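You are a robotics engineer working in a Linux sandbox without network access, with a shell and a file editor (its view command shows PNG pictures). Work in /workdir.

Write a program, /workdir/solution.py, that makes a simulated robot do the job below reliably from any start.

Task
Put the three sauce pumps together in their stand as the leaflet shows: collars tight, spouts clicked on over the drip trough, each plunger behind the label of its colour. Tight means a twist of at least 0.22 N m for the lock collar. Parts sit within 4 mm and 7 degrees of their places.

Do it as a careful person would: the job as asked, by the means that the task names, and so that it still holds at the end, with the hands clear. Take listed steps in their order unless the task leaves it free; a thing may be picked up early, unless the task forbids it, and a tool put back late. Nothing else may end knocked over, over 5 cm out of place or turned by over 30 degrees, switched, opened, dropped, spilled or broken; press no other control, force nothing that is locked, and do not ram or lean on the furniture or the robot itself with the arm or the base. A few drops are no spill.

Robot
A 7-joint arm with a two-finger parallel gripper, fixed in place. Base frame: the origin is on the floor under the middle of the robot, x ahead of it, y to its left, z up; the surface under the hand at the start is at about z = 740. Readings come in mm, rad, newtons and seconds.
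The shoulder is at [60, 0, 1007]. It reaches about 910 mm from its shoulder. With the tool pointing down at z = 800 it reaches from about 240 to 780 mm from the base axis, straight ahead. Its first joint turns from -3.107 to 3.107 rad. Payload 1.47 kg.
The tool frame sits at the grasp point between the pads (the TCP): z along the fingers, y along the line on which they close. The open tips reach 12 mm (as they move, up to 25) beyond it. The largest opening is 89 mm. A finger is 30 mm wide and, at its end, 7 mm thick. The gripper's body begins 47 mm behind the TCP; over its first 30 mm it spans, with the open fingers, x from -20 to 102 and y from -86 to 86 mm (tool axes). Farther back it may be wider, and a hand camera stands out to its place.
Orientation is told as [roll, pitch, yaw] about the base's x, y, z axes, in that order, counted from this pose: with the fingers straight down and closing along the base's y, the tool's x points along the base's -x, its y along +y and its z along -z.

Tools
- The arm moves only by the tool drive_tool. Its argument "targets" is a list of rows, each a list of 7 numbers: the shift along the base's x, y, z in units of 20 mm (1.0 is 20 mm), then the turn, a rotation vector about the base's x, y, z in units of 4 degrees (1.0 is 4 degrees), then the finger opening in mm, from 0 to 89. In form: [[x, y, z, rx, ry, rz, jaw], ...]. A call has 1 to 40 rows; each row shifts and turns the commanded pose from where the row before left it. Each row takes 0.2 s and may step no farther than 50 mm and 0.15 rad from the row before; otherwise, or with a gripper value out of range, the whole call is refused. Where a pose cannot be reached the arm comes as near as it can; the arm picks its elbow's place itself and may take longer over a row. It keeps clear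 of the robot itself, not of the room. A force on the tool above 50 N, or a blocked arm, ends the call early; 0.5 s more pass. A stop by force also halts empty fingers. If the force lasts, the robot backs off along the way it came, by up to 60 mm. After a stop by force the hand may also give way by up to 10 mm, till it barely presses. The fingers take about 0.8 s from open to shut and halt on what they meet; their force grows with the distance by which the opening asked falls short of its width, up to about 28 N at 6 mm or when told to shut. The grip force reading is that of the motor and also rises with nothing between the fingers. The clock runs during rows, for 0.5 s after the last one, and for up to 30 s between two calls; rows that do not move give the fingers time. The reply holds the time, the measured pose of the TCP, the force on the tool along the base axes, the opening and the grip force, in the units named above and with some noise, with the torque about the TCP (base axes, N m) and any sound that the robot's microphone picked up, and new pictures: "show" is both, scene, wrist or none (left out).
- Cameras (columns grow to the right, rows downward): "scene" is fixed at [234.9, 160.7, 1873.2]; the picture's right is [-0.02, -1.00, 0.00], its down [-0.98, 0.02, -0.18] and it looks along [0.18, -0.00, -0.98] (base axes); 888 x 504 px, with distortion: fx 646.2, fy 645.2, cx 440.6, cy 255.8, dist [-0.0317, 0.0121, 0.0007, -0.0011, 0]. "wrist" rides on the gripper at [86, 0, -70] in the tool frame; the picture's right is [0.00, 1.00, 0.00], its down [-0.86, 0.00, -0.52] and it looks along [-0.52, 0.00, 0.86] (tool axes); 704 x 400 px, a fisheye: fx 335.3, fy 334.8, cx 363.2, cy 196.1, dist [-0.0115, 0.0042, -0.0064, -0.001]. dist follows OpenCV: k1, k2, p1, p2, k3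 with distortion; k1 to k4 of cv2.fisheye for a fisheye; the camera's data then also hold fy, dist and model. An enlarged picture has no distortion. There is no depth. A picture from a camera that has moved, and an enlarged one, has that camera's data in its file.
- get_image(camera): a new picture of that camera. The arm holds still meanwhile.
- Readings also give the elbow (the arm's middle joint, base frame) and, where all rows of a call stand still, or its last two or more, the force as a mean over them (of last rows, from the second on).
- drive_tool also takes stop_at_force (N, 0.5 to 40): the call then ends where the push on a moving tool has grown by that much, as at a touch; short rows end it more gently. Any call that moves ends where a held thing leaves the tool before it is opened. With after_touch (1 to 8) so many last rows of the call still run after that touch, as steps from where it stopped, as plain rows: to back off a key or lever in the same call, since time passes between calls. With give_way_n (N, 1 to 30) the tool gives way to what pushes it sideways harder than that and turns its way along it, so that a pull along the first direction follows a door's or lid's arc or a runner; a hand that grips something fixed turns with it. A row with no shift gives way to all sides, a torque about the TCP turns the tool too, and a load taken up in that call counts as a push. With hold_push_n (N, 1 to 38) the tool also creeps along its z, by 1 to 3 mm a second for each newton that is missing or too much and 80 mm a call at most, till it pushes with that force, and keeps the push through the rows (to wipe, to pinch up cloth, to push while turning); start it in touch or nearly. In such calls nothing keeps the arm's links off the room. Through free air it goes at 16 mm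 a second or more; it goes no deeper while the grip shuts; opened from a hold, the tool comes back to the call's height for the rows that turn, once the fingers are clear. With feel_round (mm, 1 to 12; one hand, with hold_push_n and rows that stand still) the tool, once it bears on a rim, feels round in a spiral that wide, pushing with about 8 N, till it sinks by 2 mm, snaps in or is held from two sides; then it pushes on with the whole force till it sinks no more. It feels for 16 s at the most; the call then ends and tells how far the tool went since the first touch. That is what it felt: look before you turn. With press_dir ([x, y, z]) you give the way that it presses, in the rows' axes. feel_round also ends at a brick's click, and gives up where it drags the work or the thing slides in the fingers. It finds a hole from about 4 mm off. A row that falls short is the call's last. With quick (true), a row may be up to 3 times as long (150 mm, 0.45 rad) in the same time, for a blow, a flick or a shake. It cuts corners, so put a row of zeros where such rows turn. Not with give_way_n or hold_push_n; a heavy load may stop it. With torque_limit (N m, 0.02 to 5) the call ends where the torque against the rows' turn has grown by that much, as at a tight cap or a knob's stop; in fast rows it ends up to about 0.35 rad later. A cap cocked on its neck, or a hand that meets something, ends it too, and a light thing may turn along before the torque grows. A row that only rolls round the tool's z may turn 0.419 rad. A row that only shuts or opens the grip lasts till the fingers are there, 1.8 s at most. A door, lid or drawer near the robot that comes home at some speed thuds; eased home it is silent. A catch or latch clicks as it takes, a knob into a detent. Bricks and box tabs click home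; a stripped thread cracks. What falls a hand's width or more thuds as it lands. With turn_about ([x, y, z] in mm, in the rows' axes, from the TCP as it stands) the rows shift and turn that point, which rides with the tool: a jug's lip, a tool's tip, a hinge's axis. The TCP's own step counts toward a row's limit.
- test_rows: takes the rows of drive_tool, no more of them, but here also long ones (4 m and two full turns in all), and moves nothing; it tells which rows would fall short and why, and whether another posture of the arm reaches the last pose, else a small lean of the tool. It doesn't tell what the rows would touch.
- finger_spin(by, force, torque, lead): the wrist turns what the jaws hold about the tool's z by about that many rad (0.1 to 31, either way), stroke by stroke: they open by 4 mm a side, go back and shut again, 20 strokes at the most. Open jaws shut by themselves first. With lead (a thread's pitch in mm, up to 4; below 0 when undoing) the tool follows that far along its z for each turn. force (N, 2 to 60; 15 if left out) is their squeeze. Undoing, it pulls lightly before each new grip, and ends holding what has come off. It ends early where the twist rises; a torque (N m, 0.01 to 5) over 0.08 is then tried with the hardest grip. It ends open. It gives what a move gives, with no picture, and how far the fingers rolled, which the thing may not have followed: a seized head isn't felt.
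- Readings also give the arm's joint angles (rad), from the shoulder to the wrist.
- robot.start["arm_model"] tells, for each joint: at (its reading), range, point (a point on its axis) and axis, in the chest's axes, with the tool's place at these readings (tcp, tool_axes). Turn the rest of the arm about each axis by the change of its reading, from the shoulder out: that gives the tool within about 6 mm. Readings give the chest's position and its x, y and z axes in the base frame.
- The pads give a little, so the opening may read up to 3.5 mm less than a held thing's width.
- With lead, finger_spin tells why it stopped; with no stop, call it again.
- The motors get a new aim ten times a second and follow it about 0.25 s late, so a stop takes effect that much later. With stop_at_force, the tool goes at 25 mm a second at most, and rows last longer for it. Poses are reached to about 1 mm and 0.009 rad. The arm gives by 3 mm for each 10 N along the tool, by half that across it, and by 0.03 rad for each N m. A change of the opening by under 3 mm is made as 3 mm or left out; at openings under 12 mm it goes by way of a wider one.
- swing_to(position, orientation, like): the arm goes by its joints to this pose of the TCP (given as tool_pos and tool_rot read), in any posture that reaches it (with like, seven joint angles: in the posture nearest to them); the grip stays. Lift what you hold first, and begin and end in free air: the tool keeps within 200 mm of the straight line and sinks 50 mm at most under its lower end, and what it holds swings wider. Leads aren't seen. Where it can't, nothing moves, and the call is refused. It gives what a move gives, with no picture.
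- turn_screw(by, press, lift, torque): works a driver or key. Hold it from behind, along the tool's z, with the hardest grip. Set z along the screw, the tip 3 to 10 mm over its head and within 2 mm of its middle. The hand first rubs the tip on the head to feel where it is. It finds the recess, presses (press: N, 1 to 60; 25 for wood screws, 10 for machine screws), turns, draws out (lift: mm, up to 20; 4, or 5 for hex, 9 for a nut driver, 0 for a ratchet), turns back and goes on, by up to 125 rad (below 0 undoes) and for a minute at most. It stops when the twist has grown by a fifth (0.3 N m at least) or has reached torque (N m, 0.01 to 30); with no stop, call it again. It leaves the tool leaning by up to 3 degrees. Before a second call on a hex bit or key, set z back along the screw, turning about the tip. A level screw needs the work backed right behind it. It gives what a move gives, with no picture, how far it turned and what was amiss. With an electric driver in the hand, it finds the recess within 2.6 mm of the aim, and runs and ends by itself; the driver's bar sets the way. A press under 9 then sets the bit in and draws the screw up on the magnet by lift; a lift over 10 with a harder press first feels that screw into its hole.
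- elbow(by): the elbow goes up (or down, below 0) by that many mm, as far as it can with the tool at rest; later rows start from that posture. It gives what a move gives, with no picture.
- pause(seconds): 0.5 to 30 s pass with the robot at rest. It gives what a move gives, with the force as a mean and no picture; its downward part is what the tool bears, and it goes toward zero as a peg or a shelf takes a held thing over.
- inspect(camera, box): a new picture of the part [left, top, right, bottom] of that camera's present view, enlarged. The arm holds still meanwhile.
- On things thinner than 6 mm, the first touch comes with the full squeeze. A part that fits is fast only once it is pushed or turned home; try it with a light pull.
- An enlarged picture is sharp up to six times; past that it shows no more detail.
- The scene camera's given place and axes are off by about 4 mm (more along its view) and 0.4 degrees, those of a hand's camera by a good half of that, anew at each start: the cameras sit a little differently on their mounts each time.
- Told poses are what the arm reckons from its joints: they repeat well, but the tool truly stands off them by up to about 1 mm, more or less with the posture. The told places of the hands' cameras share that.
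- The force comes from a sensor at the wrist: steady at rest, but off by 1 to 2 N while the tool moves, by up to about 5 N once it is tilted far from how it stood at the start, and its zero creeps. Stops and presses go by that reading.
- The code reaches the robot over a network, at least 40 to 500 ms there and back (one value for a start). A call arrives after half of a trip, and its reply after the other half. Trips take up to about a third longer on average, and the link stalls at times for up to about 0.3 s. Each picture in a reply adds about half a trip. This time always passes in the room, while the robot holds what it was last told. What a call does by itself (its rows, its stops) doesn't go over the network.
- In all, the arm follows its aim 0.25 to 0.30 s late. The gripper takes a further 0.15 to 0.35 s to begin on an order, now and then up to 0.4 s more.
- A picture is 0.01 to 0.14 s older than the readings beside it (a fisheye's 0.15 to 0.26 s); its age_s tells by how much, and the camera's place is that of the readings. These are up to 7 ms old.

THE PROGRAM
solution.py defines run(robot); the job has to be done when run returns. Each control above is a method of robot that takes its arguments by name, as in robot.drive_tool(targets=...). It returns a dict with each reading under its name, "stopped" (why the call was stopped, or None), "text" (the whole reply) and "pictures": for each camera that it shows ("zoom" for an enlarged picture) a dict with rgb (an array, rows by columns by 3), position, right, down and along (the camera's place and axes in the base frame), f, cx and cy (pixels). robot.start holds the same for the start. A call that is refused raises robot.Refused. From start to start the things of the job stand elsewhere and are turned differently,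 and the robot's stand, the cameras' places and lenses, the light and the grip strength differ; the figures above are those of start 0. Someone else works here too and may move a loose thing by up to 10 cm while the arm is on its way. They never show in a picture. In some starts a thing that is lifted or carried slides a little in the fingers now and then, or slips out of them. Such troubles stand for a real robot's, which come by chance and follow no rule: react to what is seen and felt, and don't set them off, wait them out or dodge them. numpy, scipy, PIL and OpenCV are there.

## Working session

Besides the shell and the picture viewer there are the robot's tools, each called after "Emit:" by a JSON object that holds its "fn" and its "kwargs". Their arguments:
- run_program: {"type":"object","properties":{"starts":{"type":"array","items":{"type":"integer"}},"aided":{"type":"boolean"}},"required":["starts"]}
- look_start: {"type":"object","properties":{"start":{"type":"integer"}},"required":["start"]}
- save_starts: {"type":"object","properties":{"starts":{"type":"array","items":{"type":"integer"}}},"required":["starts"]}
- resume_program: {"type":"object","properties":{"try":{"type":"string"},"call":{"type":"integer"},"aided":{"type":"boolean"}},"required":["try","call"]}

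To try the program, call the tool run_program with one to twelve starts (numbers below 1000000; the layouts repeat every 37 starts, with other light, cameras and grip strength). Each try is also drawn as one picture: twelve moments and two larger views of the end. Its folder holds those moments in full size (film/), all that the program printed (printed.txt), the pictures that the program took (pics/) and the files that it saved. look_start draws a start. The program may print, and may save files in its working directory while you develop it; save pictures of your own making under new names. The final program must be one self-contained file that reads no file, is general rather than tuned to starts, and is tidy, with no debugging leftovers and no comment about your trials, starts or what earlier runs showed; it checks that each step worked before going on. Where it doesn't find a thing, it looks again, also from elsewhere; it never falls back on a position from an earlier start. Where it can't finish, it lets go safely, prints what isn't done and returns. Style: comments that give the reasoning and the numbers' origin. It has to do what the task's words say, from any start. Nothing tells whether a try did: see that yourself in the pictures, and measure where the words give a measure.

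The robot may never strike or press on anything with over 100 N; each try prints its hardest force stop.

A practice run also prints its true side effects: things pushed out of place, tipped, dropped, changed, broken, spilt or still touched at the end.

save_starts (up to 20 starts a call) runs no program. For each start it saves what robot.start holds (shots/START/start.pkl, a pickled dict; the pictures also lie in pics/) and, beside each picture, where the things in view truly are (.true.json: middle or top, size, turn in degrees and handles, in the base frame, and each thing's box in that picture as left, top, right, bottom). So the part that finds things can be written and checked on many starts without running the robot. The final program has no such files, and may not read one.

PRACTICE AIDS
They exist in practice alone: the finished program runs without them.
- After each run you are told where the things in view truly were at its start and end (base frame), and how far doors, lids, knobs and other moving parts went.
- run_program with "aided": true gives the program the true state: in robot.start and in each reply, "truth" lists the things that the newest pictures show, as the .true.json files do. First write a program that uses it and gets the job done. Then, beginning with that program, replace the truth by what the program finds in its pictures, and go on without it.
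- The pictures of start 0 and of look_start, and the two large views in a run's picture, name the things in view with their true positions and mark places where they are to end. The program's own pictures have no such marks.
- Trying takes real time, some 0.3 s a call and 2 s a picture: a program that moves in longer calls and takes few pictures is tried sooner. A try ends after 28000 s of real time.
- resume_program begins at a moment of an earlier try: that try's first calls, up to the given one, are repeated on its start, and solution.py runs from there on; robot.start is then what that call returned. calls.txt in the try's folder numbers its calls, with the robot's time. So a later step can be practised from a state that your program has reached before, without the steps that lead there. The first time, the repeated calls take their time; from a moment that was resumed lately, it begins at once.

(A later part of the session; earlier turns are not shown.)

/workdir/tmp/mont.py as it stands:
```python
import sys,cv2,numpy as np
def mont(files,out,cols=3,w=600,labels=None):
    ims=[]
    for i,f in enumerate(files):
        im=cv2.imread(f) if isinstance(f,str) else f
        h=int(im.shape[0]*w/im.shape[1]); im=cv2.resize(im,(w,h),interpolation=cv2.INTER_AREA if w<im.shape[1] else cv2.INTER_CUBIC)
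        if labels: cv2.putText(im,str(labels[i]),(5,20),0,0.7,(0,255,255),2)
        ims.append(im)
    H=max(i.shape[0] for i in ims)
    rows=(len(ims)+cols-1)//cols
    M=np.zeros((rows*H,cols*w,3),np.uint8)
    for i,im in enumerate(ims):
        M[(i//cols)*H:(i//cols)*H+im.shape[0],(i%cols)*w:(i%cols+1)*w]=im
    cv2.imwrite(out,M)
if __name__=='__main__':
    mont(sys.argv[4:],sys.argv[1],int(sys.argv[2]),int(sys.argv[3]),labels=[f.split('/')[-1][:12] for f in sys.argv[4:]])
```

View /workdir/tmp/m1.png

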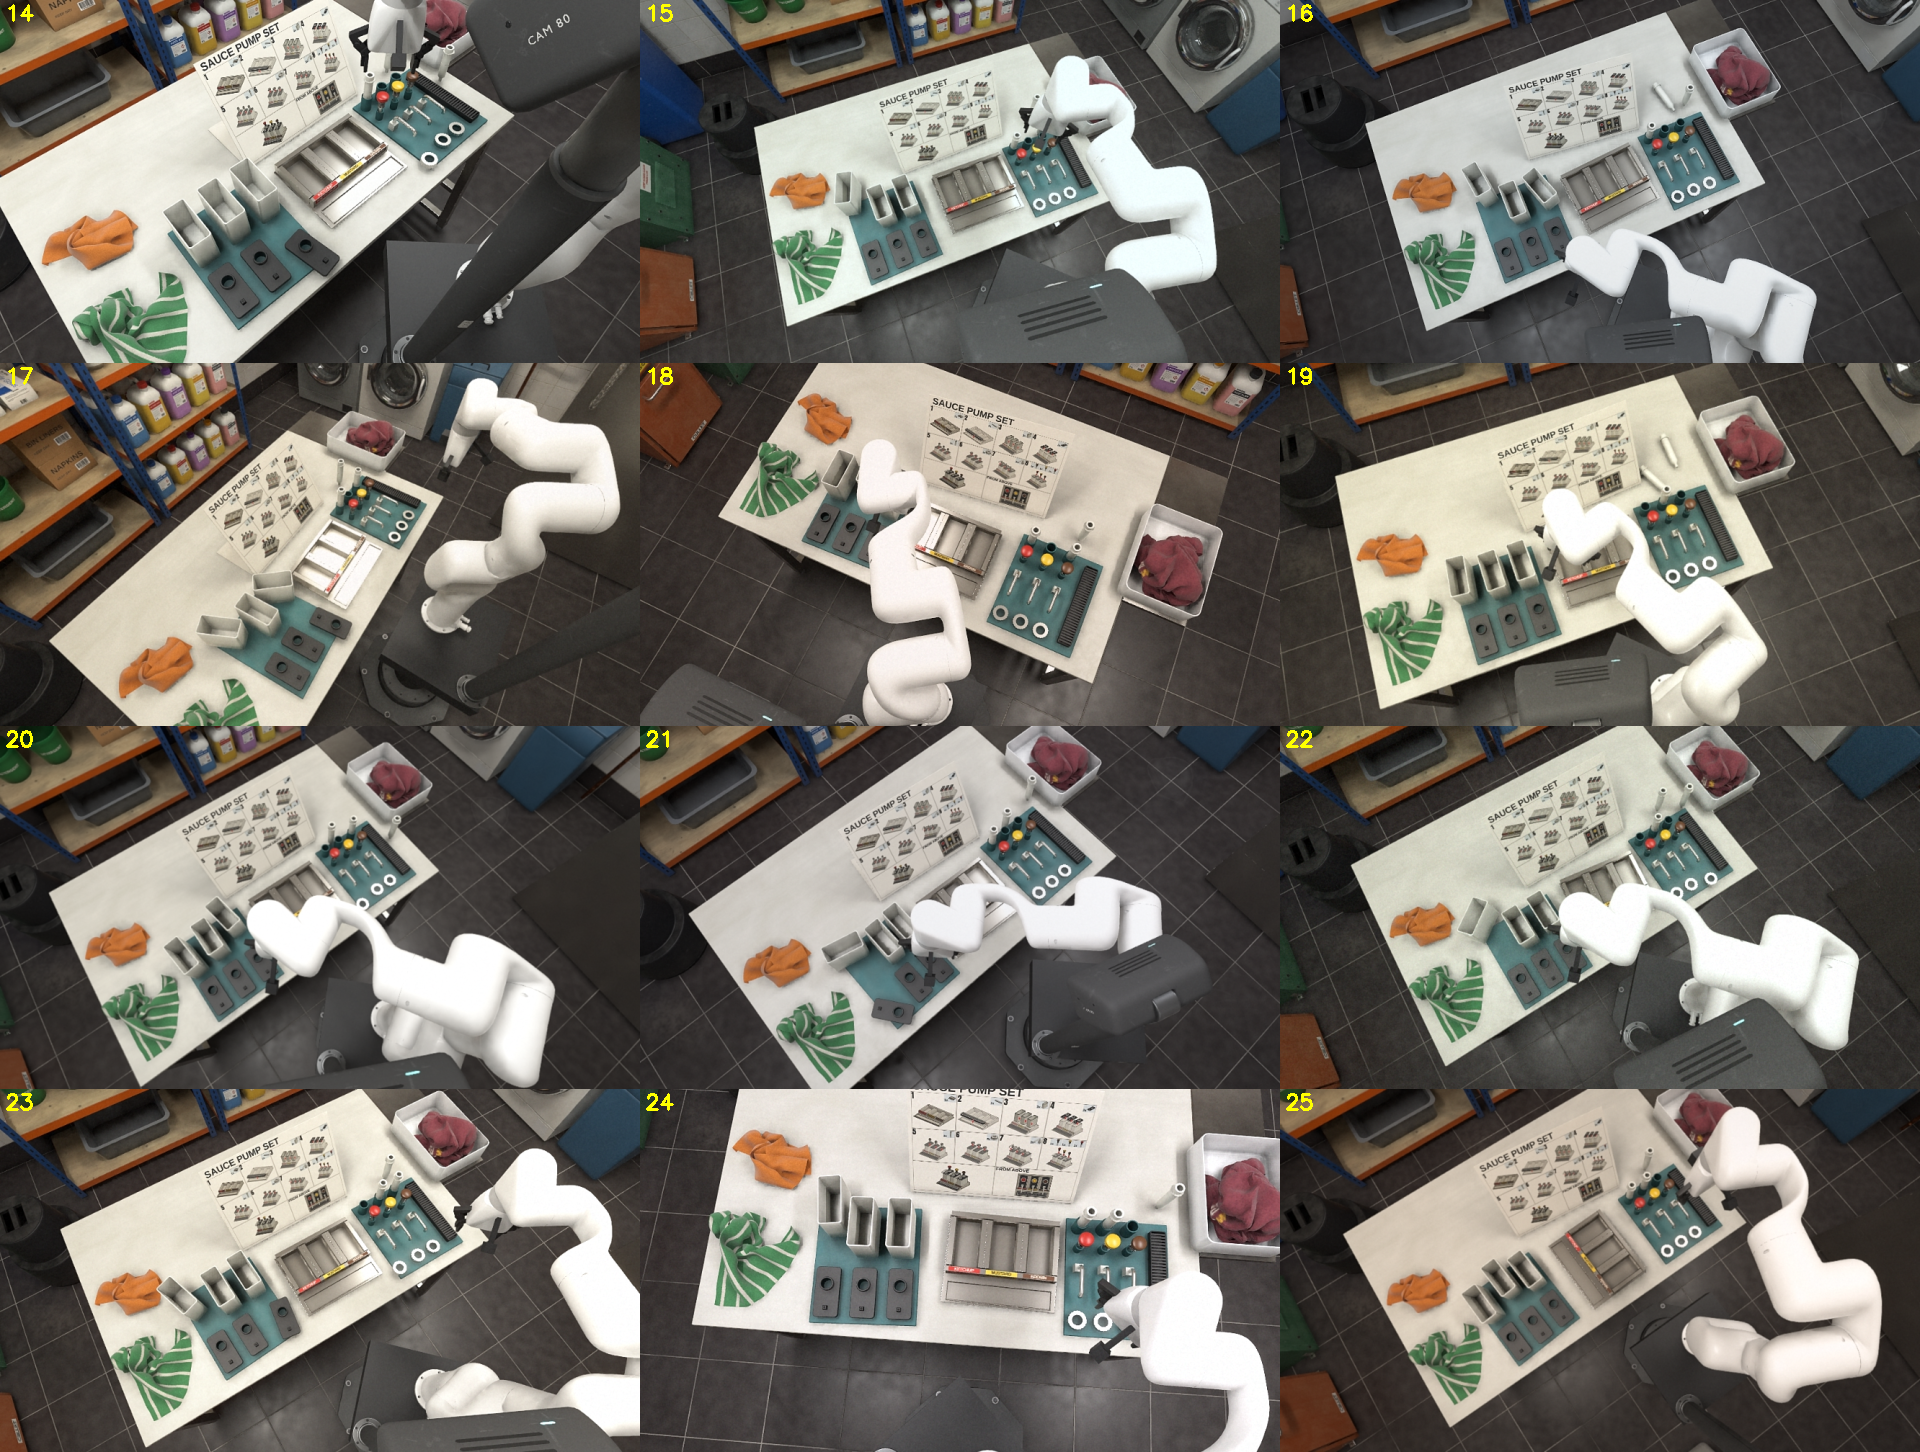

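View /workdir/tmp/m2.png

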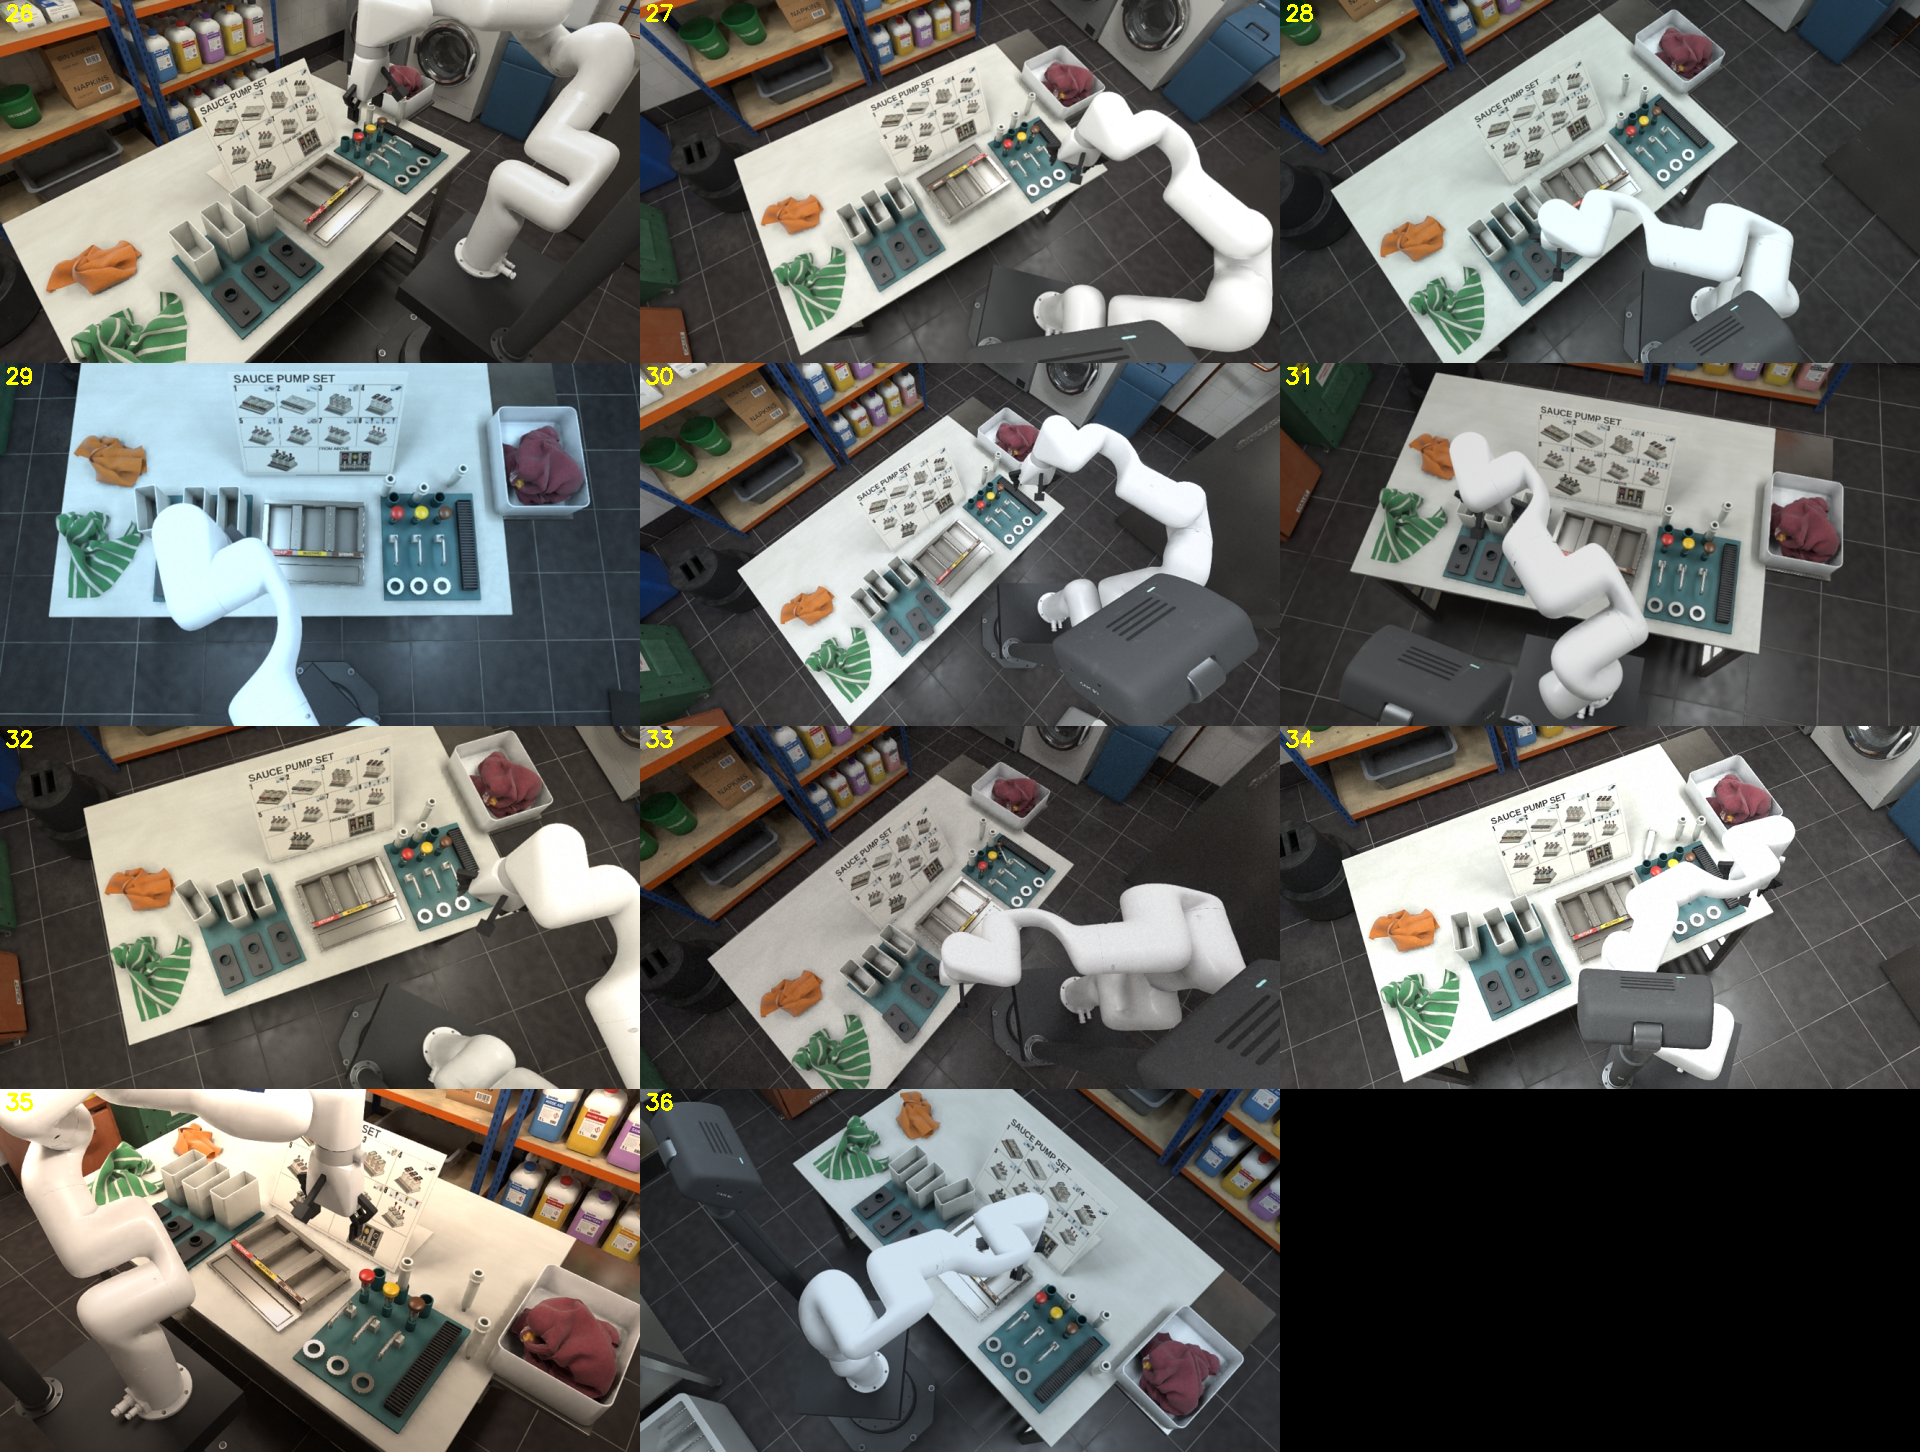

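```bash
cd /workdir; cat > tmp/tr.py <<'E'
import json,pickle,numpy as np
def things(i):
    out=[]
    for c in ('scene','wrist'):
        for t in json.load(open(f'shots/{i}/pics/000_{c}.true.json'))['things']:
            if not any(t['name']==o['name'] and t['centre']==o['centre'] for o in out): out.append(t)
    return out
if __name__=='__main__':
  for i in range(37):
    T=things(i); d=pickle.load(open(f'shots/{i}/start.pkl','rb'))
    s=d['pictures']['scene']; w=d['pictures']['wrist']
    tr=[t for t in T if t['name']=='drip trough']
    st=[t for t in T if t['name']=='sauce stand']
    print(i,'tool',d['tool_pos'],'chest',d['chest position'][2],'cam',s['position'],round(s['f']),s['rgb'].shape[:2],s['model'],'w',round(w['f']),w['rgb'].shape[:2],w['model'][:4],'tr',tr and (tr[0]['centre'],tr[0]['yaw']),'st',st and (st[0]['centre'],st[0]['yaw']))
E
python3 tmp/tr.py | sed 's/\.0\b//g'
```

```text
0 tool [462.7, -239.4, 1033.6] chest 1007.1 cam [ 234.9  160.7 1873.2] 646 (504, 888) radial w 335 (400, 704) fish tr ([480, -282, 758], 0) st ([495, 140, 759], -86)
1 tool [161.8, 359.3, 1006.7] chest 1007 cam [-160.2  203.3 2171.2] 663 (504, 888) radial w 335 (400, 704) fish tr ([645, 34, 758], 45) st ([369, 343, 759], -46)
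2 tool [23, 487.2, 1042.9] chest 1007.1 cam [ 309.8   70.5 1836.8] 642 (504, 888) radial w 335 (400, 704) fish tr ([574, 175, 758], 45) st ([285, 469, 759], -49)
3 tool [84.1, 455.5, 1055.1] chest 1007 cam [ 382.1 -533.1 1876.5] 663 (504, 888) radial w 335 (400, 704) fish tr ([610, 69, 758], 45) st ([337, 366, 759], -44)
4 tool [448.2, 173, 993.4] chest 1007 cam [ 312.4  -69.8 2190.6] 663 (504, 888) radial w 335 (400, 704) fish tr ([716, 105, 758], 45) st ([452, 402, 759], -134)
5 tool [377.1, 377.8, 1083.3] chest 1007 cam [  56.4  -86.9 2199.8] 663 (504, 888) radial w 335 (400, 704) fish tr ([610, 69, 758], 45) st ([343, 357, 759], -46)
6 tool [457.5, -74.5, 1066.3] chest 1007.1 cam [ 186.6    8.4 1821.2] 663 (504, 888) radial w 335 (400, 704) fish tr ([637, 29, 758], 43) st ([378, 321, 759], -47)
7 tool [114.9, 371.2, 1030.9] chest 1007.1 cam [ -39.4  299.9 1803.8] 445 (504, 888) radial w 335 (400, 704) fish tr ([645, 34, 758], 45) st ([365, 330, 759], -41)
8 tool [454.2, 88.4, 1003.5] chest 1007.1 cam [  61.6  296.7 1801.1] 488 (504, 888) radial w 335 (400, 704) fish tr ([680, 69, 758], 45) st ([403, 376, 759], -43)
9 tool [373.1, -315.6, 1067.3] chest 1007 cam [ 183.8  135.1 1823.2] 465 (504, 888) radial w 335 (400, 704) fish tr ([430, -432, 758], 0) st ([440, -25, 759], -90)
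10 tool [90.7, 361.6, 1039.4] chest 1006.9 cam [-133.9  164.7 2164.4] 663 (504, 888) radial w 335 (400, 704) fish tr ([610, 69, 758], 45) st ([331, 360, 759], -51)
11 tool [472.2, 26.5, 1060.1] chest 1007 cam [-405.9  573.7 1643.2] 488 (504, 888) radial w 335 (400, 704) fish tr ([574, 105, 758], 45) st ([300, 389, 759], -39)
12 tool [366.6, 125.9, 1097] chest 1007.1 cam [ 199.3  -87.2 1837.9] 471 (504, 888) radial w 335 (400, 704) fish tr ([430, -282, 758], 0) st ([439, 115, 759], -95)
13 tool [396.9, -269, 1039.6] chest 1007 cam [  -7.7  787.7 1914.3] 624 (504, 888) radial w 335 (400, 704) fish tr ([430, -382, 758], 0) st ([453, 23, 759], -94)
14 tool [391.8, 246.2, 1081.5] chest 1006.9 cam [-285.8  357.2 1651.4] 580 (504, 888) radial w 335 (400, 704) fish tr ([645, 34, 758], 45) st ([364, 329, 759], -45)
15 tool [467.2, 258.3, 1020.4] chest 1006.9 cam [ -83.7  288.4 1833.8] 436 (504, 888) radial w 335 (400, 704) fish tr ([585, 110, 758], 42) st ([310, 389, 759], -45)
16 tool [63.4, 350.9, 1008.3] chest 1006.8 cam [ -41.8  277.7 2166.3] 590 (504, 888) radial w 335 (400, 704) fish tr ([645, 105, 758], 45) st ([370, 395, 759], -41)
17 tool [253, -339.4, 1006.8] chest 1007.1 cam [ 169.4  553.4 1722. ] 449 (504, 888) radial w 335 (400, 704) fish tr ([430, -382, 758], 0) st ([438, 18, 759], -89)
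18 tool [459.4, 272.3, 1002.3] chest 1007 cam [  79.5  -64.4 2138.8] 663 (504, 888) radial w 335 (400, 704) fish tr ([480, -282, 758], 0) st ([483, 142, 759], -89)
19 tool [241.8, 396.6, 1046.1] chest 1007 cam [ -92.2  158.7 2170.5] 663 (504, 888) radial w 335 (400, 704) fish tr ([610, 69, 758], 45) st ([341, 356, 759], -46)
20 tool [162.2, 340.6, 1036.9] chest 1007.1 cam [   8.5  232.6 1818.7] 436 (504, 888) radial w 335 (400, 704) fish tr ([680, 69, 758], 45) st ([399, 364, 759], -45)
21 tool [91.7, 512.5, 1024.6] chest 1007.1 cam [-215.   433.4 2155.7] 628 (504, 888) radial w 335 (400, 704) fish tr ([610, 140, 758], 45) st ([326, 432, 759], -47)
22 tool [109.2, 379.1, 1060.3] chest 1007.2 cam [ -20.5  318.2 1882.6] 472 (504, 888) radial w 335 (400, 704) fish tr ([610, 69, 758], 45) st ([333, 359, 759], -53)
23 tool [461.6, 30.2, 1007.9] chest 1006.8 cam [ -42.7  337.4 1840.1] 491 (504, 888) radial w 335 (400, 704) fish tr ([645, 105, 758], 45) st ([364, 400, 759], -45)
24 tool [453, 95.6, 1001.2] chest 1007.1 cam [ 154.   227.2 1853.8] 634 (504, 888) radial w 335 (400, 704) fish tr ([680, 69, 758], 45) st ([420, 356, 759], -47)
25 tool [436.8, -153.5, 1045.2] chest 1006.9 cam [ 274.4  281.  1833.9] 435 (504, 888) radial w 335 (400, 704) fish tr ([480, -282, 758], 0) st ([486, 137, 759], -178)
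26 tool [454.9, 28.1, 1031.6] chest 1007 cam [  -9.7  681.5 1537.5] 503 (504, 888) radial w 335 (400, 704) fish tr ([480, -282, 758], 0) st ([491, 127, 759], -86)
27 tool [456.7, 75.7, 1002] chest 1006.9 cam [ -30.7  298.4 1797.8] 426 (504, 888) radial w 335 (400, 704) fish tr ([680, 69, 758], 45) st ([437, 390, 759], 139)
28 tool [160.9, 458.9, 1027.8] chest 1006.9 cam [ -69.8  363.5 2106.1] 571 (504, 888) radial w 335 (400, 704) fish tr ([716, 105, 758], 45) st ([435, 418, 759], -51)
29 tool [201.2, 464.6, 1096.1] chest 1007.1 cam [ 236.6  259.1 1861.7] 575 (504, 888) radial w 335 (400, 704) fish tr ([680, 140, 758], 45) st ([391, 441, 759], -47)
30 tool [440.2, 142.9, 1044.1] chest 1007 cam [ -75.3  395.5 1827.7] 366 (504, 888) radial w 335 (400, 704) fish tr ([574, 105, 758], 45) st ([273, 409, 759], -43)
31 tool [366.9, 293.4, 1090.6] chest 1007.1 cam [ -85.9  -39.9 2112.1] 663 (504, 888) radial w 335 (400, 704) fish tr ([430, -332, 758], 0) st ([445, 74, 759], -95)
32 tool [367.7, 149.4, 1078.9] chest 1007 cam [-2.0000e-01  3.6760e+02  1.8532e+03] 518 (504, 888) radial w 335 (400, 704) fish tr ([609, 140, 758], 45) st ([332, 424, 759], -43)
33 tool [105.3, 415, 991.9] chest 1006.9 cam [ -37.6  438.3 1775. ] 399 (504, 888) radial w 335 (400, 704) fish tr ([645, 105, 758], 45) st ([369, 389, 759], -44)
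34 tool [462.5, 14.4, 1004.9] chest 1007.1 cam [-198.   199.4 2118.9] 637 (504, 888) radial w 335 (400, 704) fish tr ([610, 69, 758], 45) st ([350, 361, 759], -47)
35 tool [444.7, -128.6, 995.7] chest 1006.9 cam [ -93.3 -515.6 1578.3] 644 (504, 888) radial w 335 (400, 704) fish tr ([430, -382, 758], 0) st ([441, 32, 759], -98)
36 tool [461.2, 269.3, 1002.6] chest 1007 cam [ 336.7 -217.9 2141.2] 663 (504, 888) radial w 335 (400, 704) fish tr ([645, 34, 758], 45) st ([365, 344, 759], -47)
```

```bash
cd /workdir; cat > tmp/tr2.py <<'E'
import sys; sys.path.insert(0,'tmp')
from tr import *
short={'sauce stand':'ST','sauce jar':'J','pump lid':'L','pump barrel':'B','red plunger':'Pr','yellow plunger':'Py','brown plunger':'Pb','drip trough':'T','lock collar':'C','pump spout':'S'}
for i in range(37):
    T=things(i)
    tr=[t for t in T if t['name']=='drip trough'][0]
    a=np.radians(0 if abs(tr['yaw'])<10 else 45)
    R=np.array([[np.cos(a),np.sin(a)],[-np.sin(a),np.cos(a)]])
    c=R@np.array(tr['centre'][:2])
    off=np.round((c-np.array([480,-282]))/50)*50
    s=f'{i} a{np.degrees(a):.0f} off{off.astype(int).tolist()} '
    for n in short:
        for t in T:
            if t['name']==n:
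                p=R@np.array(t['centre'][:2])-off
                s+=f"{short[n]}({p[0]:.0f},{p[1]:.0f},{t['centre'][2]:.0f},{(t['yaw']-np.degrees(a)+180)%360-180:.0f}{',t%d'%t['tilt'] if t['tilt'] else ''}) "
    for t in T:
        if t['name'] not in short: s+=t['name']
    print(s)
E
python3 tmp/tr2.py
```

```text
0 a0 off[0, 0] ST(495,140,759,-86) J(618,544,803,1) J(549,440,803,-89) J(551,352,803,-89) L(399,437,761,-89) L(397,525,761,-89) L(401,349,761,-89) B(602,-83,812,-90) B(602,-145,812,-90) B(641,-280,804,-95) Pr(548,-83,794,-90) Py(548,-145,794,-90) Pb(548,-207,794,-90) T(480,-282,758,0) C(367,-83,756,-90) S(459,-83,776,-90,t3) 
1 a45 off[0, -150] ST(503,132,759,-91) J(629,516,802,78,t7) J(546,427,803,-88) J(583,354,803,88) L(396,422,761,-88) L(361,520,761,116) L(399,334,761,-88) B(662,-206,804,48) B(520,-346,804,-67) B(666,-269,804,-120) Pr(548,-83,794,-90) Py(566,-148,794,-103) Pb(548,-207,794,-90) T(480,-282,758,0) C(367,-83,756,-90) S(459,-83,776,-90,t3) 
2 a45 off[50, 0] ST(483,130,759,-94) J(568,530,803,-88) J(625,448,803,85) J(574,354,803,-88) L(390,430,761,-80) L(417,524,761,-88) L(414,335,761,87) B(602,-83,812,-90) B(686,-303,804,50) B(682,-207,804,71) Pr(548,-83,794,-90) Py(548,-145,794,-90) Pb(548,-206,794,-90) T(480,-282,758,0) C(367,-83,756,-90) S(459,-83,776,-90,t3) 
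3 a45 off[0, -100] ST(497,121,759,-89) J(576,521,803,-92) J(573,433,803,-92) J(571,345,803,-92) L(424,437,761,-92) L(426,526,761,-92) L(382,322,761,99) B(617,-107,812,-163) B(684,-254,804,-175) B(602,-207,812,-90) Pr(474,-34,752,89,t82) Py(548,-145,794,-90) Pb(549,-207,794,-90) T(480,-283,758,0) C(367,-83,756,-90) S(459,-83,776,-90,t3) 
4 a45 off[100, -150] ST(504,115,759,-179) J(562,540,803,59) J(555,435,803,-90) J(593,313,803,72) L(405,436,761,-90) L(405,523,761,-90) L(405,347,761,-90) B(602,-83,812,-90) B(582,-341,804,-103) B(642,-208,804,-89) Pr(548,-83,794,-90) Py(548,-145,794,-90) Pb(548,-207,794,-90) T(481,-282,758,0) C(367,-83,756,-90) S(459,-83,776,-90,t3) 
5 a45 off[0, -100] ST(495,110,759,-91) J(599,566,803,-70) J(542,437,803,-87) J(547,350,803,-87) L(392,430,761,-87) L(388,518,761,-87) L(383,338,761,97) B(664,-209,804,-45) B(513,-341,804,-69) B(678,-315,804,-63) Pr(548,-83,794,-90) Py(548,-145,794,-90) Pb(549,-207,794,-90) T(480,-283,758,0) C(367,-83,756,-90) S(459,-83,776,-90,t3) 
6 a45 off[0, -150] ST(494,110,759,-92) J(544,510,803,-93) J(540,422,803,-93) J(535,334,803,-93) L(389,430,761,-93) L(394,518,761,-93) L(385,342,761,-93) B(602,-83,812,-90) B(682,-237,804,56) B(536,-342,804,94) Pr(548,-83,794,-90) Py(548,-145,794,-90) Pb(548,-207,794,-90) T(471,-280,758,-2) C(367,-83,756,-90) S(459,-83,776,-90,t3) 
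7 a45 off[0, -150] ST(491,125,759,-86) J(554,523,803,-90) J(555,435,803,-90) J(555,347,803,-90) L(405,435,761,-90) L(381,555,761,-71) L(405,347,761,-90) B(602,-83,812,-90) B(602,-145,812,-90) B(668,-221,804,134) Pr(548,-83,794,-90) Py(548,-145,794,-90) Pb(548,-207,794,-90) T(480,-282,758,0) C(367,-83,756,-90) S(459,-83,776,-90,t3) 
8 a45 off[50, -150] ST(501,131,759,-88) J(581,511,803,-90) J(619,423,803,73) J(581,335,803,-90) L(431,422,761,-90) L(430,510,761,-90) L(432,333,761,-90) B(672,-272,804,-61) B(603,-145,812,-90) B(602,-206,812,-90) Pr(548,-83,794,-90) Py(548,-145,794,-90) Pb(548,-206,794,-90) T(480,-282,758,0) C(367,-83,756,-90) S(459,-83,776,-90,t3) 
9 a0 off[-50, -150] ST(490,125,759,-90) J(555,523,803,-90) J(555,435,803,-90) J(579,334,803,-60) L(405,435,761,-90) L(405,523,761,-90) L(405,347,761,-90) B(602,-83,812,-90) B(602,-145,812,-90) B(602,-207,812,-90) Pr(548,-83,794,-90) Py(548,-145,794,-90) Pb(548,-207,794,-90) T(480,-282,758,0) C(362,-70,756,-56) S(459,-83,776,-90,t3) 
10 a45 off[0, -100] ST(489,121,759,-96) J(613,531,803,119) J(563,434,803,-90) J(564,345,803,-90) L(412,433,761,-90) L(412,521,761,-90) L(414,345,761,-90) B(602,-83,812,-90) B(602,-145,812,-90) B(684,-214,804,151) Pr(548,-83,794,-90) Py(548,-145,794,-90) Pb(549,-207,794,-90) T(480,-283,758,0) C(367,-83,756,-90) S(459,-83,776,-90,t3) 
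11 a45 off[0, -50] ST(487,113,759,-84) J(641,543,802,115,t6) J(555,435,803,-90) J(554,347,803,-90) L(405,435,761,-90) L(405,523,761,-90) L(372,314,761,85) B(602,-83,812,-90) B(602,-144,812,-90) B(680,-266,804,-78) Pr(548,-82,794,-90) Py(548,-144,794,-90) Pb(531,-210,760,55,t82) T(480,-282,758,0) C(367,-82,756,-90) S(460,-83,776,-90,t3) 
12 a0 off[-50, 0] ST(489,115,759,-95) J(612,520,803,-96) J(550,435,803,-89) J(552,347,803,-89) L(400,432,761,-89) L(382,519,761,-98) L(402,343,761,-89) B(602,-83,812,-90) B(602,-145,812,-90) B(648,-210,804,83) Pr(548,-83,794,-90) Py(548,-145,794,-90) Pb(548,-207,794,-90) T(480,-282,758,0) C(367,-83,756,-90) S(459,-83,776,-90,t3) 
13 a0 off[-50, -100] ST(503,123,759,-94) J(603,535,803,-83) J(567,437,803,-86) J(573,349,803,-86) L(418,427,761,-86) L(412,515,761,-86) L(423,339,761,-86) B(602,-83,812,-90) B(655,-207,804,177) B(681,-269,804,-108) Pr(548,-83,794,-90) Py(548,-145,794,-90) Pb(548,-207,794,-90) T(480,-282,758,0) C(367,-83,756,-90) S(459,-83,776,-90,t3) 
14 a45 off[0, -150] ST(490,125,759,-90) J(558,530,803,-91) J(556,441,803,-91) J(554,354,803,-91) L(406,446,761,-91) L(409,533,761,-91) L(360,346,761,-80) B(602,-83,812,-90) B(533,-349,804,-177) B(673,-253,804,-91) Pr(548,-83,794,-90) Py(548,-145,794,-90) Pb(548,-207,794,-90) T(480,-282,758,0) C(349,-65,756,14) S(460,-83,776,-90,t3) 
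15 a45 off[0, -50] ST(494,106,759,-90) J(634,539,801,-104,t6) J(546,440,803,-87) J(550,353,803,-87) L(396,433,761,-87) L(392,521,761,-87) L(401,345,761,-87) B(602,-83,812,-90) B(729,-228,804,58) B(638,-219,804,73) Pr(548,-82,794,-90) Py(548,-144,794,-90) Pb(548,-207,794,-90) T(491,-286,758,-3) C(368,-83,756,-90) S(460,-83,776,-90,t3) 
16 a45 off[50, -100] ST(491,118,759,-86) J(662,521,800,-82,t5) J(555,435,803,-90) J(564,338,803,-72) L(405,435,761,-90) L(405,524,761,-90) L(405,347,761,-90) B(602,-82,812,-90) B(683,-272,804,120) B(733,-215,754,-86,t87) Pr(548,-82,794,-90) Py(548,-145,794,-90) Pb(548,-207,794,-90) T(480,-282,758,0) C(367,-82,756,-90) S(459,-82,776,-90,t3) 
17 a0 off[-50, -100] ST(488,118,759,-89) J(625,536,803,-63) J(572,437,803,-85) J(589,339,803,-49) L(422,425,761,-85) L(415,513,761,-85) L(388,323,761,97) B(602,-83,812,-90) B(685,-220,804,73) B(602,-207,812,-90) Pr(548,-83,794,-90) Py(548,-145,794,-90) Pb(548,-207,794,-90) T(480,-282,758,0) C(367,-83,756,-90) S(459,-83,776,-90,t3) 
18 a0 off[0, 0] ST(483,142,759,-89) J(553,529,803,-88) J(601,445,803,-80) J(558,352,803,-88) L(405,436,761,-88) L(403,524,761,-88) L(408,347,761,-88) B(602,-83,812,-90) B(684,-220,804,139) B(602,-207,812,-90) Pr(548,-83,794,-90) Py(548,-145,794,-90) Pb(548,-207,794,-90) T(480,-282,758,0) C(367,-83,756,-90) S(459,-83,776,-90,t3) 
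19 a45 off[0, -100] ST(493,111,759,-91) J(558,522,803,85) J(541,426,803,-89) J(542,338,803,-89) L(391,425,761,-89) L(390,512,761,-89) L(392,335,761,-89) B(698,-160,754,-75,t87) B(602,-145,812,-90) B(785,-251,754,-91,t87) Pr(548,-83,794,-90) Py(548,-145,794,-90) Pb(549,-207,794,-90) T(480,-283,758,0) C(367,-83,756,-90) S(459,-83,776,-90,t3) 
20 a45 off[50, -150] ST(490,125,759,-90) J(532,530,803,-83) J(539,435,803,-89) J(576,356,803,100) L(389,432,761,-89) L(388,520,761,-89) L(391,343,761,-89) B(627,-128,812,-71) B(514,-340,804,-74) B(602,-206,812,-90) Pr(548,-83,794,-90) Py(548,-145,794,-90) Pb(548,-206,794,-90) T(480,-282,758,0) C(353,-65,756,35) S(459,-83,776,-90,t3) 
21 a45 off[50, -50] ST(486,125,759,-92) J(610,523,803,168) J(554,413,803,-88) J(561,340,803,-88) L(409,424,761,-88) L(380,528,761,128) L(411,336,761,-88) B(602,-83,812,-90) B(623,-164,812,138) B(665,-323,804,36) Pr(548,-83,794,-90) Py(548,-145,794,-90) Pb(548,-207,794,-90) T(480,-282,758,0) C(367,-83,756,-90) S(459,-83,776,-90,t3) 
22 a45 off[0, -100] ST(489,118,759,-98) J(626,536,801,40,t6) J(533,428,803,-89) J(535,340,803,-89) L(383,425,761,-89) L(381,514,761,-89) L(385,338,761,-89) B(679,-221,804,-9) B(602,-145,812,-90) B(644,-308,804,-170) Pr(548,-83,794,-90) Py(548,-145,794,-90) Pb(549,-207,794,-90) T(480,-283,758,0) C(367,-83,756,-90) S(459,-83,776,-90,t3) 
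23 a45 off[50, -100] ST(490,125,759,-90) J(605,568,803,109) J(569,456,803,-86) J(575,369,803,-86) L(420,446,761,-86) L(413,535,761,-86) L(410,331,761,-98) B(673,-227,804,-100) B(602,-145,812,-90) B(602,-207,812,-90) Pr(548,-82,794,-90) Py(548,-145,794,-90) Pb(548,-207,794,-90) T(480,-282,758,0) C(362,-68,756,-8) S(459,-82,776,-90,t3) 
24 a45 off[50, -150] ST(499,105,759,-92) J(594,518,803,-82) J(546,441,803,-88) J(550,352,803,-88) L(396,435,761,-88) L(393,523,761,-88) L(400,347,761,-88) B(602,-83,812,-90) B(603,-145,812,-90) B(680,-293,804,-67) Pr(548,-83,794,-90) Py(548,-145,794,-90) Pb(548,-206,794,-90) T(480,-282,758,0) C(367,-83,756,-90) S(459,-83,776,-90,t3) 
25 a0 off[0, 0] ST(486,137,759,-178) J(554,534,803,-86) J(591,442,803,95) J(567,358,803,-86) L(411,435,761,-86) L(404,523,761,-86) L(418,347,761,-86) B(602,-83,812,-90) B(602,-145,812,-90) B(673,-211,804,-80) Pr(548,-83,794,-90) Py(548,-145,794,-90) Pb(548,-207,794,-90) T(480,-282,758,0) C(367,-83,756,-90) S(459,-83,776,-90,t3) 
26 a0 off[0, 0] ST(491,127,759,-86) J(555,523,803,-90) J(555,435,803,-90) J(555,347,803,-90) L(405,435,761,-90) L(405,523,761,-90) L(405,347,761,-90) B(560,-337,804,57) B(678,-239,804,-178) B(602,-207,812,-90) Pr(548,-83,794,-90) Py(548,-145,794,-90) Pb(548,-207,794,-90) T(480,-282,758,0) C(367,-83,756,-90) S(459,-83,776,-90,t3) 
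27 a45 off[50, -150] ST(535,117,759,94) J(560,528,803,-88) J(564,440,803,-88) J(568,352,803,-88) L(414,434,761,-88) L(410,523,761,-88) L(417,346,761,-88) B(602,-83,812,-90) B(668,-275,804,-116) B(623,-164,812,173) Pr(548,-83,794,-90) Py(548,-145,794,-90) Pb(548,-206,794,-90) T(480,-282,758,0) C(367,-83,756,-90) S(459,-83,776,-90,t3) 
28 a45 off[100, -150] ST(503,138,759,-96) J(555,523,803,-90) J(555,435,803,-90) J(555,347,803,-90) L(405,436,761,-90) L(405,523,761,-90) L(405,347,761,-90) B(602,-83,812,-90) B(628,-217,812,-37) B(712,-206,804,174) Pr(548,-83,794,-90) Py(548,-145,794,-90) Pb(548,-207,794,-90) T(481,-282,758,0) C(367,-83,756,-90) S(459,-83,776,-90,t3) 
29 a45 off[100, -100] ST(488,135,759,-92) J(559,554,803,100) J(555,435,803,-90) J(555,347,803,-90) L(405,435,761,-90) L(405,523,761,-90) L(405,347,761,-90) B(655,-251,804,-179) B(602,-145,812,-90) B(625,-62,812,-36) Pr(548,-83,794,-90) Py(548,-145,794,-90) Pb(548,-207,794,-90) T(480,-282,758,0) C(367,-83,756,-90) S(459,-83,776,-90,t3) 
30 a45 off[0, -50] ST(482,146,759,-88) J(555,523,803,-90) J(578,445,803,-88) J(554,347,803,-90) L(375,432,761,80) L(405,523,761,-90) L(404,347,761,-90) B(519,-346,804,40) B(661,-311,804,32) B(650,-218,804,-42) Pr(548,-82,794,-90) Py(548,-144,794,-90) Pb(548,-207,794,-90) T(480,-282,758,0) C(368,-83,756,-90) S(460,-83,776,-90,t3) 
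31 a0 off[-50, -50] ST(495,124,759,-95) J(555,512,803,-92) J(551,423,803,-92) J(548,335,803,-92) L(401,429,761,-92) L(405,517,761,-92) L(398,341,761,-92) B(627,-71,812,83) B(678,-240,804,157) B(602,-207,812,-90) Pr(548,-83,794,-90) Py(548,-145,794,-90) Pb(548,-207,794,-90) T(480,-282,758,0) C(367,-83,756,-90) S(459,-83,776,-90,t3) 
32 a45 off[50, -50] ST(485,115,759,-88) J(606,546,803,106) J(572,444,803,-85) J(580,366,803,94) L(422,431,761,-85) L(414,520,761,-85) L(429,343,761,-85) B(602,-83,812,-90) B(602,-145,812,-90) B(670,-205,804,-99) Pr(548,-83,794,-90) Py(548,-145,794,-90) Pb(548,-207,794,-90) T(480,-282,758,0) C(367,-83,756,-90) S(459,-83,776,-90,t3) 
33 a45 off[50, -100] ST(486,114,759,-89) J(581,512,803,-88) J(565,430,803,-84) J(574,342,803,-84) L(415,414,761,-84) L(391,529,761,87) L(424,327,761,-84) B(602,-82,812,-90) B(670,-234,804,-131) B(602,-207,812,-90) Pr(548,-82,794,-90) Py(548,-145,794,-90) Pb(548,-226,761,63,t85) T(480,-282,758,0) C(367,-82,756,-90) S(459,-82,776,-90,t3) 
34 a45 off[0, -100] ST(503,108,759,-92) J(605,538,803,-100) J(574,437,803,-88) J(577,349,803,-88) L(424,432,761,-88) L(422,521,761,-88) L(427,345,761,-88) B(689,-143,754,-14,t87) B(643,-299,804,127) B(669,-244,804,-96) Pr(548,-83,794,-90) Py(548,-145,794,-90) Pb(549,-207,794,-90) T(480,-283,758,0) C(367,-83,756,-90) S(459,-83,776,-90,t3) 
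35 a0 off[-50, -100] ST(491,132,759,-98) J(555,523,803,-90) J(555,435,803,-90) J(573,347,803,87) L(405,435,761,-90) L(405,523,761,-90) L(405,347,761,-90) B(676,-275,804,-77) B(602,-145,812,-90) B(566,-340,804,-69) Pr(548,-83,794,-90) Py(548,-145,794,-90) Pb(548,-207,794,-90) T(480,-282,758,0) C(367,-83,756,-90) S(459,-83,776,-90,t3) 
36 a45 off[0, -150] ST(501,135,759,-92) J(554,523,803,-90) J(555,435,803,-90) J(589,337,803,76) L(405,435,761,-90) L(404,523,761,-90) L(405,347,761,-90) B(637,-245,804,-97) B(602,-145,812,-90) B(530,-339,804,-3) Pr(548,-83,794,-90) Py(548,-145,794,-90) Pb(548,-207,794,-90) T(480,-282,758,0) C(367,-83,756,-90) S(459,-83,776,-90,t3) 
```

```bash
cd /workdir; cat > solution.py <<'E'
import numpy as np, cv2, pickle
def run(robot):
    print([a for a in dir(robot) if not a.startswith('_')])
    print(robot.start.keys())
    if 'truth' in robot.start: print(robot.start['truth'])
    boxes=[[370,0,500,74],[480,0,610,74],[370,40,500,114],[480,40,610,114],[370,85,500,159],[480,85,610,159],[365,0,620,160]]
    for b in boxes:
        r=robot.inspect(camera='scene',box=b)
        z=r['pictures']['zoom']
        print({k:(v if k!='rgb' else v.shape) for k,v in z.items()})
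    print(r['text'])
E
```

```text
(no output)
```

Emit:
{"fn": "run_program", "kwargs": {"starts": [24], "aided": true}}

```text
start 24: the program ran to its end; ended at 1 s after 7 calls; force stops 0; side effects: none; picture: runs/004_start24/film.png
truly, at the start (base frame, mm): sauce stand middle [420.0, 356.0, 759.0], turned -47.0 degrees; sauce jar middle [195.0, 716.0, 803.0], turned -37.0 degrees; sauce jar middle [216.0, 627.0, 803.0], turned -43.0 degrees; sauce jar middle [281.0, 567.0, 803.0], turned -43.0 degrees; pump lid middle [114.0, 517.0, 761.0], turned -43.0 degrees; pump lid middle [49.0, 577.0, 761.0], turned -43.0 degrees; pump barrel middle [626.0, 296.0, 812.0], turned -45.0 degrees; red plunger middle [588.0, 258.0, 794.0], turned -45.0 degrees; pump barrel middle [670.0, 253.0, 812.0], turned -45.0 degrees; yellow plunger middle [631.0, 214.0, 794.0], turned -45.0 degrees; pump lid middle [179.0, 457.0, 761.0], turned -43.0 degrees; pump barrel middle [829.0, 203.0, 804.0], turned -22.0 degrees; brown plunger middle [675.0, 171.0, 794.0], turned -45.0 degrees; drip trough middle [680.0, 69.0, 758.0], turned 45.0 degrees; lock collar middle [460.0, 130.0, 756.0], turned -45.0 degrees; pump spout middle [525.0, 195.0, 776.0], turned -45.0 degrees
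truly, at the end (base frame, mm): sauce stand middle [420.0, 356.0, 759.0], turned -47.0 degrees; sauce jar middle [195.0, 716.0, 803.0], turned -37.0 degrees; sauce jar middle [216.0, 627.0, 803.0], turned -43.0 degrees; sauce jar middle [281.0, 567.0, 803.0], turned -43.0 degrees; pump lid middle [114.0, 517.0, 761.0], turned -43.0 degrees; pump lid middle [49.0, 577.0, 761.0], turned -43.0 degrees; pump barrel middle [626.0, 296.0, 812.0], turned -45.0 degrees; red plunger middle [588.0, 258.0, 794.0], turned -45.0 degrees; pump barrel middle [670.0, 253.0, 812.0], turned -45.0 degrees; yellow plunger middle [631.0, 214.0, 794.0], turned -45.0 degrees; pump lid middle [179.0, 457.0, 761.0], turned -43.0 degrees; pump barrel middle [829.0, 203.0, 804.0], turned -22.0 degrees; brown plunger middle [675.0, 171.0, 794.0], turned -45.0 degrees; drip trough middle [680.0, 69.0, 758.0], turned 45.0 degrees; lock collar middle [460.0, 130.0, 756.0], turned -45.0 degrees; pump spout middle [525.0, 195.0, 776.0], turned -45.0 degrees
ze': [32.0, 32.0, 129.0], 'yaw': -22.0, 'tilt': 0, 'foot_top_z': [740.0, 869.0]}, {'name': 'brown plunger', 'centre': [675.0, 171.0, 794.0], 'size': [34.0, 33.0, 93.0], 'yaw': -45.0, 'tilt': 0, 'foot_top_z': [748.0, 841.0]}, {'name': 'drip trough', 'centre': [680.0, 69.0, 758.0], 'size': [250.0, 40.0, 20.0], 'yaw': 45.0, 'tilt': 0, 'foot_top_z': [748.0, 768.0]}, {'name': 'lock collar', 'centre': [460.0, 130.0, 756.0], 'size': [46.0, 46.0, 16.0], 'yaw': -45.0, 'tilt': 0, 'foot_top_z': [748.0, 764.0]}, {'name': 'pump spout', 'centre': [525.0, 195.0, 776.0], 'size': [20.0, 89.0, 59.0], 'yaw': -45.0, 'tilt': 3, 'foot_top_z': [744.0, 808.0]}]
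{'position': array([ 154. ,  227.2, 1853.8]), 'right': array([ 0.7579, -0.6523,  0.    ]), 'down': array([-0.6372, -0.7404, -0.214 ]), 'along': array([ 0.1396,  0.1622, -0.9768]), 'f': 4261.3, 'cx': 481.0, 'cy': 1731.4, 'age_s': 0.013, 'rgb': (505, 888, 3)}
{'position': array([ 154. ,  227.2, 1853.8]), 'right': array([ 0.7579, -0.6523,  0.    ]), 'down': array([-0.6372, -0.7404, -0.214 ]), 'along': array([ 0.1396,  0.1622, -0.9768]), 'f': 4228.5, 'cx': -257.6, 'cy': 1721.9, 'age_s': 0.046, 'rgb': (505, 888, 3)}
{'position': array([ 154. ,  227.2, 1853.8]), 'right': array([ 0.7579, -0.6523,  0.    ]), 'down': array([-0.6372, -0.7404, -0.214 ]), 'along': array([ 0.1396,  0.1622, -0.9768]), 'f': 4280.2, 'cx': 481.2, 'cy': 1464.5, 'age_s': 0.022, 'rgb': (505, 888, 3)}
{'position': array([ 154. ,  227.2, 1853.8]), 'right': array([ 0.7579, -0.6523,  0.    ]), 'down': array([-0.6372, -0.7404, -0.214 ]), 'along': array([ 0.1396,  0.1622, -0.9768]), 'f': 4247.1, 'cx': -259.6, 'cy': 1457.1, 'age_s': 0.045, 'rgb': (505, 888, 3)}
{'position': array([ 154. ,  227.2, 1853.8]), 'right': array([ 0.7579, -0.6523,  0.    ]), 'down': array([-0.6372, -0.7404, -0.214 ]), 'along': array([ 0.1396,  0.1622, -0.9768]), 'f': 4294.6, 'cx': 481.4, 'cy': 1161.3, 'age_s': 0.044, 'rgb': (505, 888, 3)}
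{'position': array([ 154. ,  227.2, 1853.8]), 'right': array([ 0.7579, -0.6523,  0.    ]), 'down': array([-0.6372, -0.7404, -0.214 ]), 'along': array([ 0.1396,  0.1622, -0.9768]), 'f': 4275.5, 'cx': -263.2, 'cy': 1159.0, 'age_s': 0.034, 'rgb': (505, 888, 3)}
{'position': array([ 154. ,  227.2, 1853.8]), 'right': array([ 0.7579, -0.6523,  0.    ]), 'down': array([-0.6372, -0.7404, -0.214 ]), 'along': array([ 0.1396,  0.1622, -0.9768]), 'f': 1971.2, 'cx': 280.5, 'cy': 802.9, 'age_s': 0.033, 'rgb': (505, 888, 3)}
3.11 times; it has an f, cx and cy of its own
```

```bash
cd /workdir; ls runs/004_start24 runs/004_start24/pics; head -c 1500 runs/004_start24/printed.txt; cat runs/004_start24/calls.txt; python3 tmp/mont.py tmp/m1.png 2 888 $(ls runs/004_start24/pics/*zoom*.png | head -6)
```

```text
runs/004_start24:
calls.txt
film
film.png
pics
printed.txt
solution.py

runs/004_start24/pics:
000_scene.json
000_scene.png
000_wrist.json
000_wrist.png
001_zoom.json
001_zoom.png
002_zoom.json
002_zoom.png
003_zoom.json
003_zoom.png
004_zoom.json
004_zoom.png
005_zoom.json
005_zoom.png
006_zoom.json
006_zoom.png
007_zoom.json
007_zoom.png
['Refused', 'start']
dict_keys(['stopped', 'text', 't', 'tool_pos', 'tool_rot', 'force', 'wrist_torque', 'grip_width', 'gripper_force', 'joint angles', 'elbow', 'chest position', 'chest axes', 'truth', 'pictures', 'arm_model'])
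[{'name': 'sauce stand', 'centre': [420.0, 356.0, 759.0], 'size': [280.0, 226.0, 38.0], 'yaw': -47.0, 'tilt': 0, 'foot_top_z': [740.0, 778.0]}, {'name': 'sauce jar', 'centre': [195.0, 716.0, 803.0], 'size': [56.0, 120.0, 110.0], 'yaw': -37.0, 'tilt': 0, 'foot_top_z': [748.0, 858.0]}, {'name': 'sauce jar', 'centre': [216.0, 627.0, 803.0], 'size': [56.0, 120.0, 110.0], 'yaw': -43.0, 'tilt': 0, 'foot_top_z': [748.0, 858.0]}, {'name': 'sauce jar', 'centre': [281.0, 567.0, 803.0], 'size': [56.0, 120.0, 110.0], 'yaw': -43.0, 'tilt': 0, 'foot_top_z': [748.0, 858.0]}, {'name': 'pump lid', 'centre': [114.0, 517.0, 761.0], 'size': [60.0, 124.0, 27.0], 'yaw': -43.0, 'tilt': 0, 'foot_top_z': [748.0, 775.0]}, {'name': 'pump lid', 'centre': [49.0, 577.0, 761.0], 'size': [60.0, 124.0, 27.0], 'yaw': -43.0, 'tilt': 0, 'foot_top_z': [748.0, 775.0]}, {'name': 'pump barrel', 'centre': [626.0, 296.0, 812.0], 'size': [32.0, 32.0, 129.0], 'yaw': -45.0, 'tilt': 0, 'foot_top_z': [748.0, 877.0]}, {'name': 'red plunger', 'centre': [588.0, 258.0, 794.0], 'size': [34.0, 33.0, 93.0], 'yaw': -45.0, 'tilt': 0, 'foot_top_z': [748.0, 841.0]}, {'name': 'pump barrel', 'centre': [670.0, 253.0, 812.0], 'size': [32.0, 32.0, 129.0], 'yaw': -45.0, 'tilt': 0, 'foot_top_z': [748.0, 877.0]}, {'n1 0.1 s inspect
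2 0.3 s inspect
3 0.5 s inspect
4 0.7 s inspect
5 0.9 s inspect
6 1.1 s inspect
7 1.3 s inspect
```

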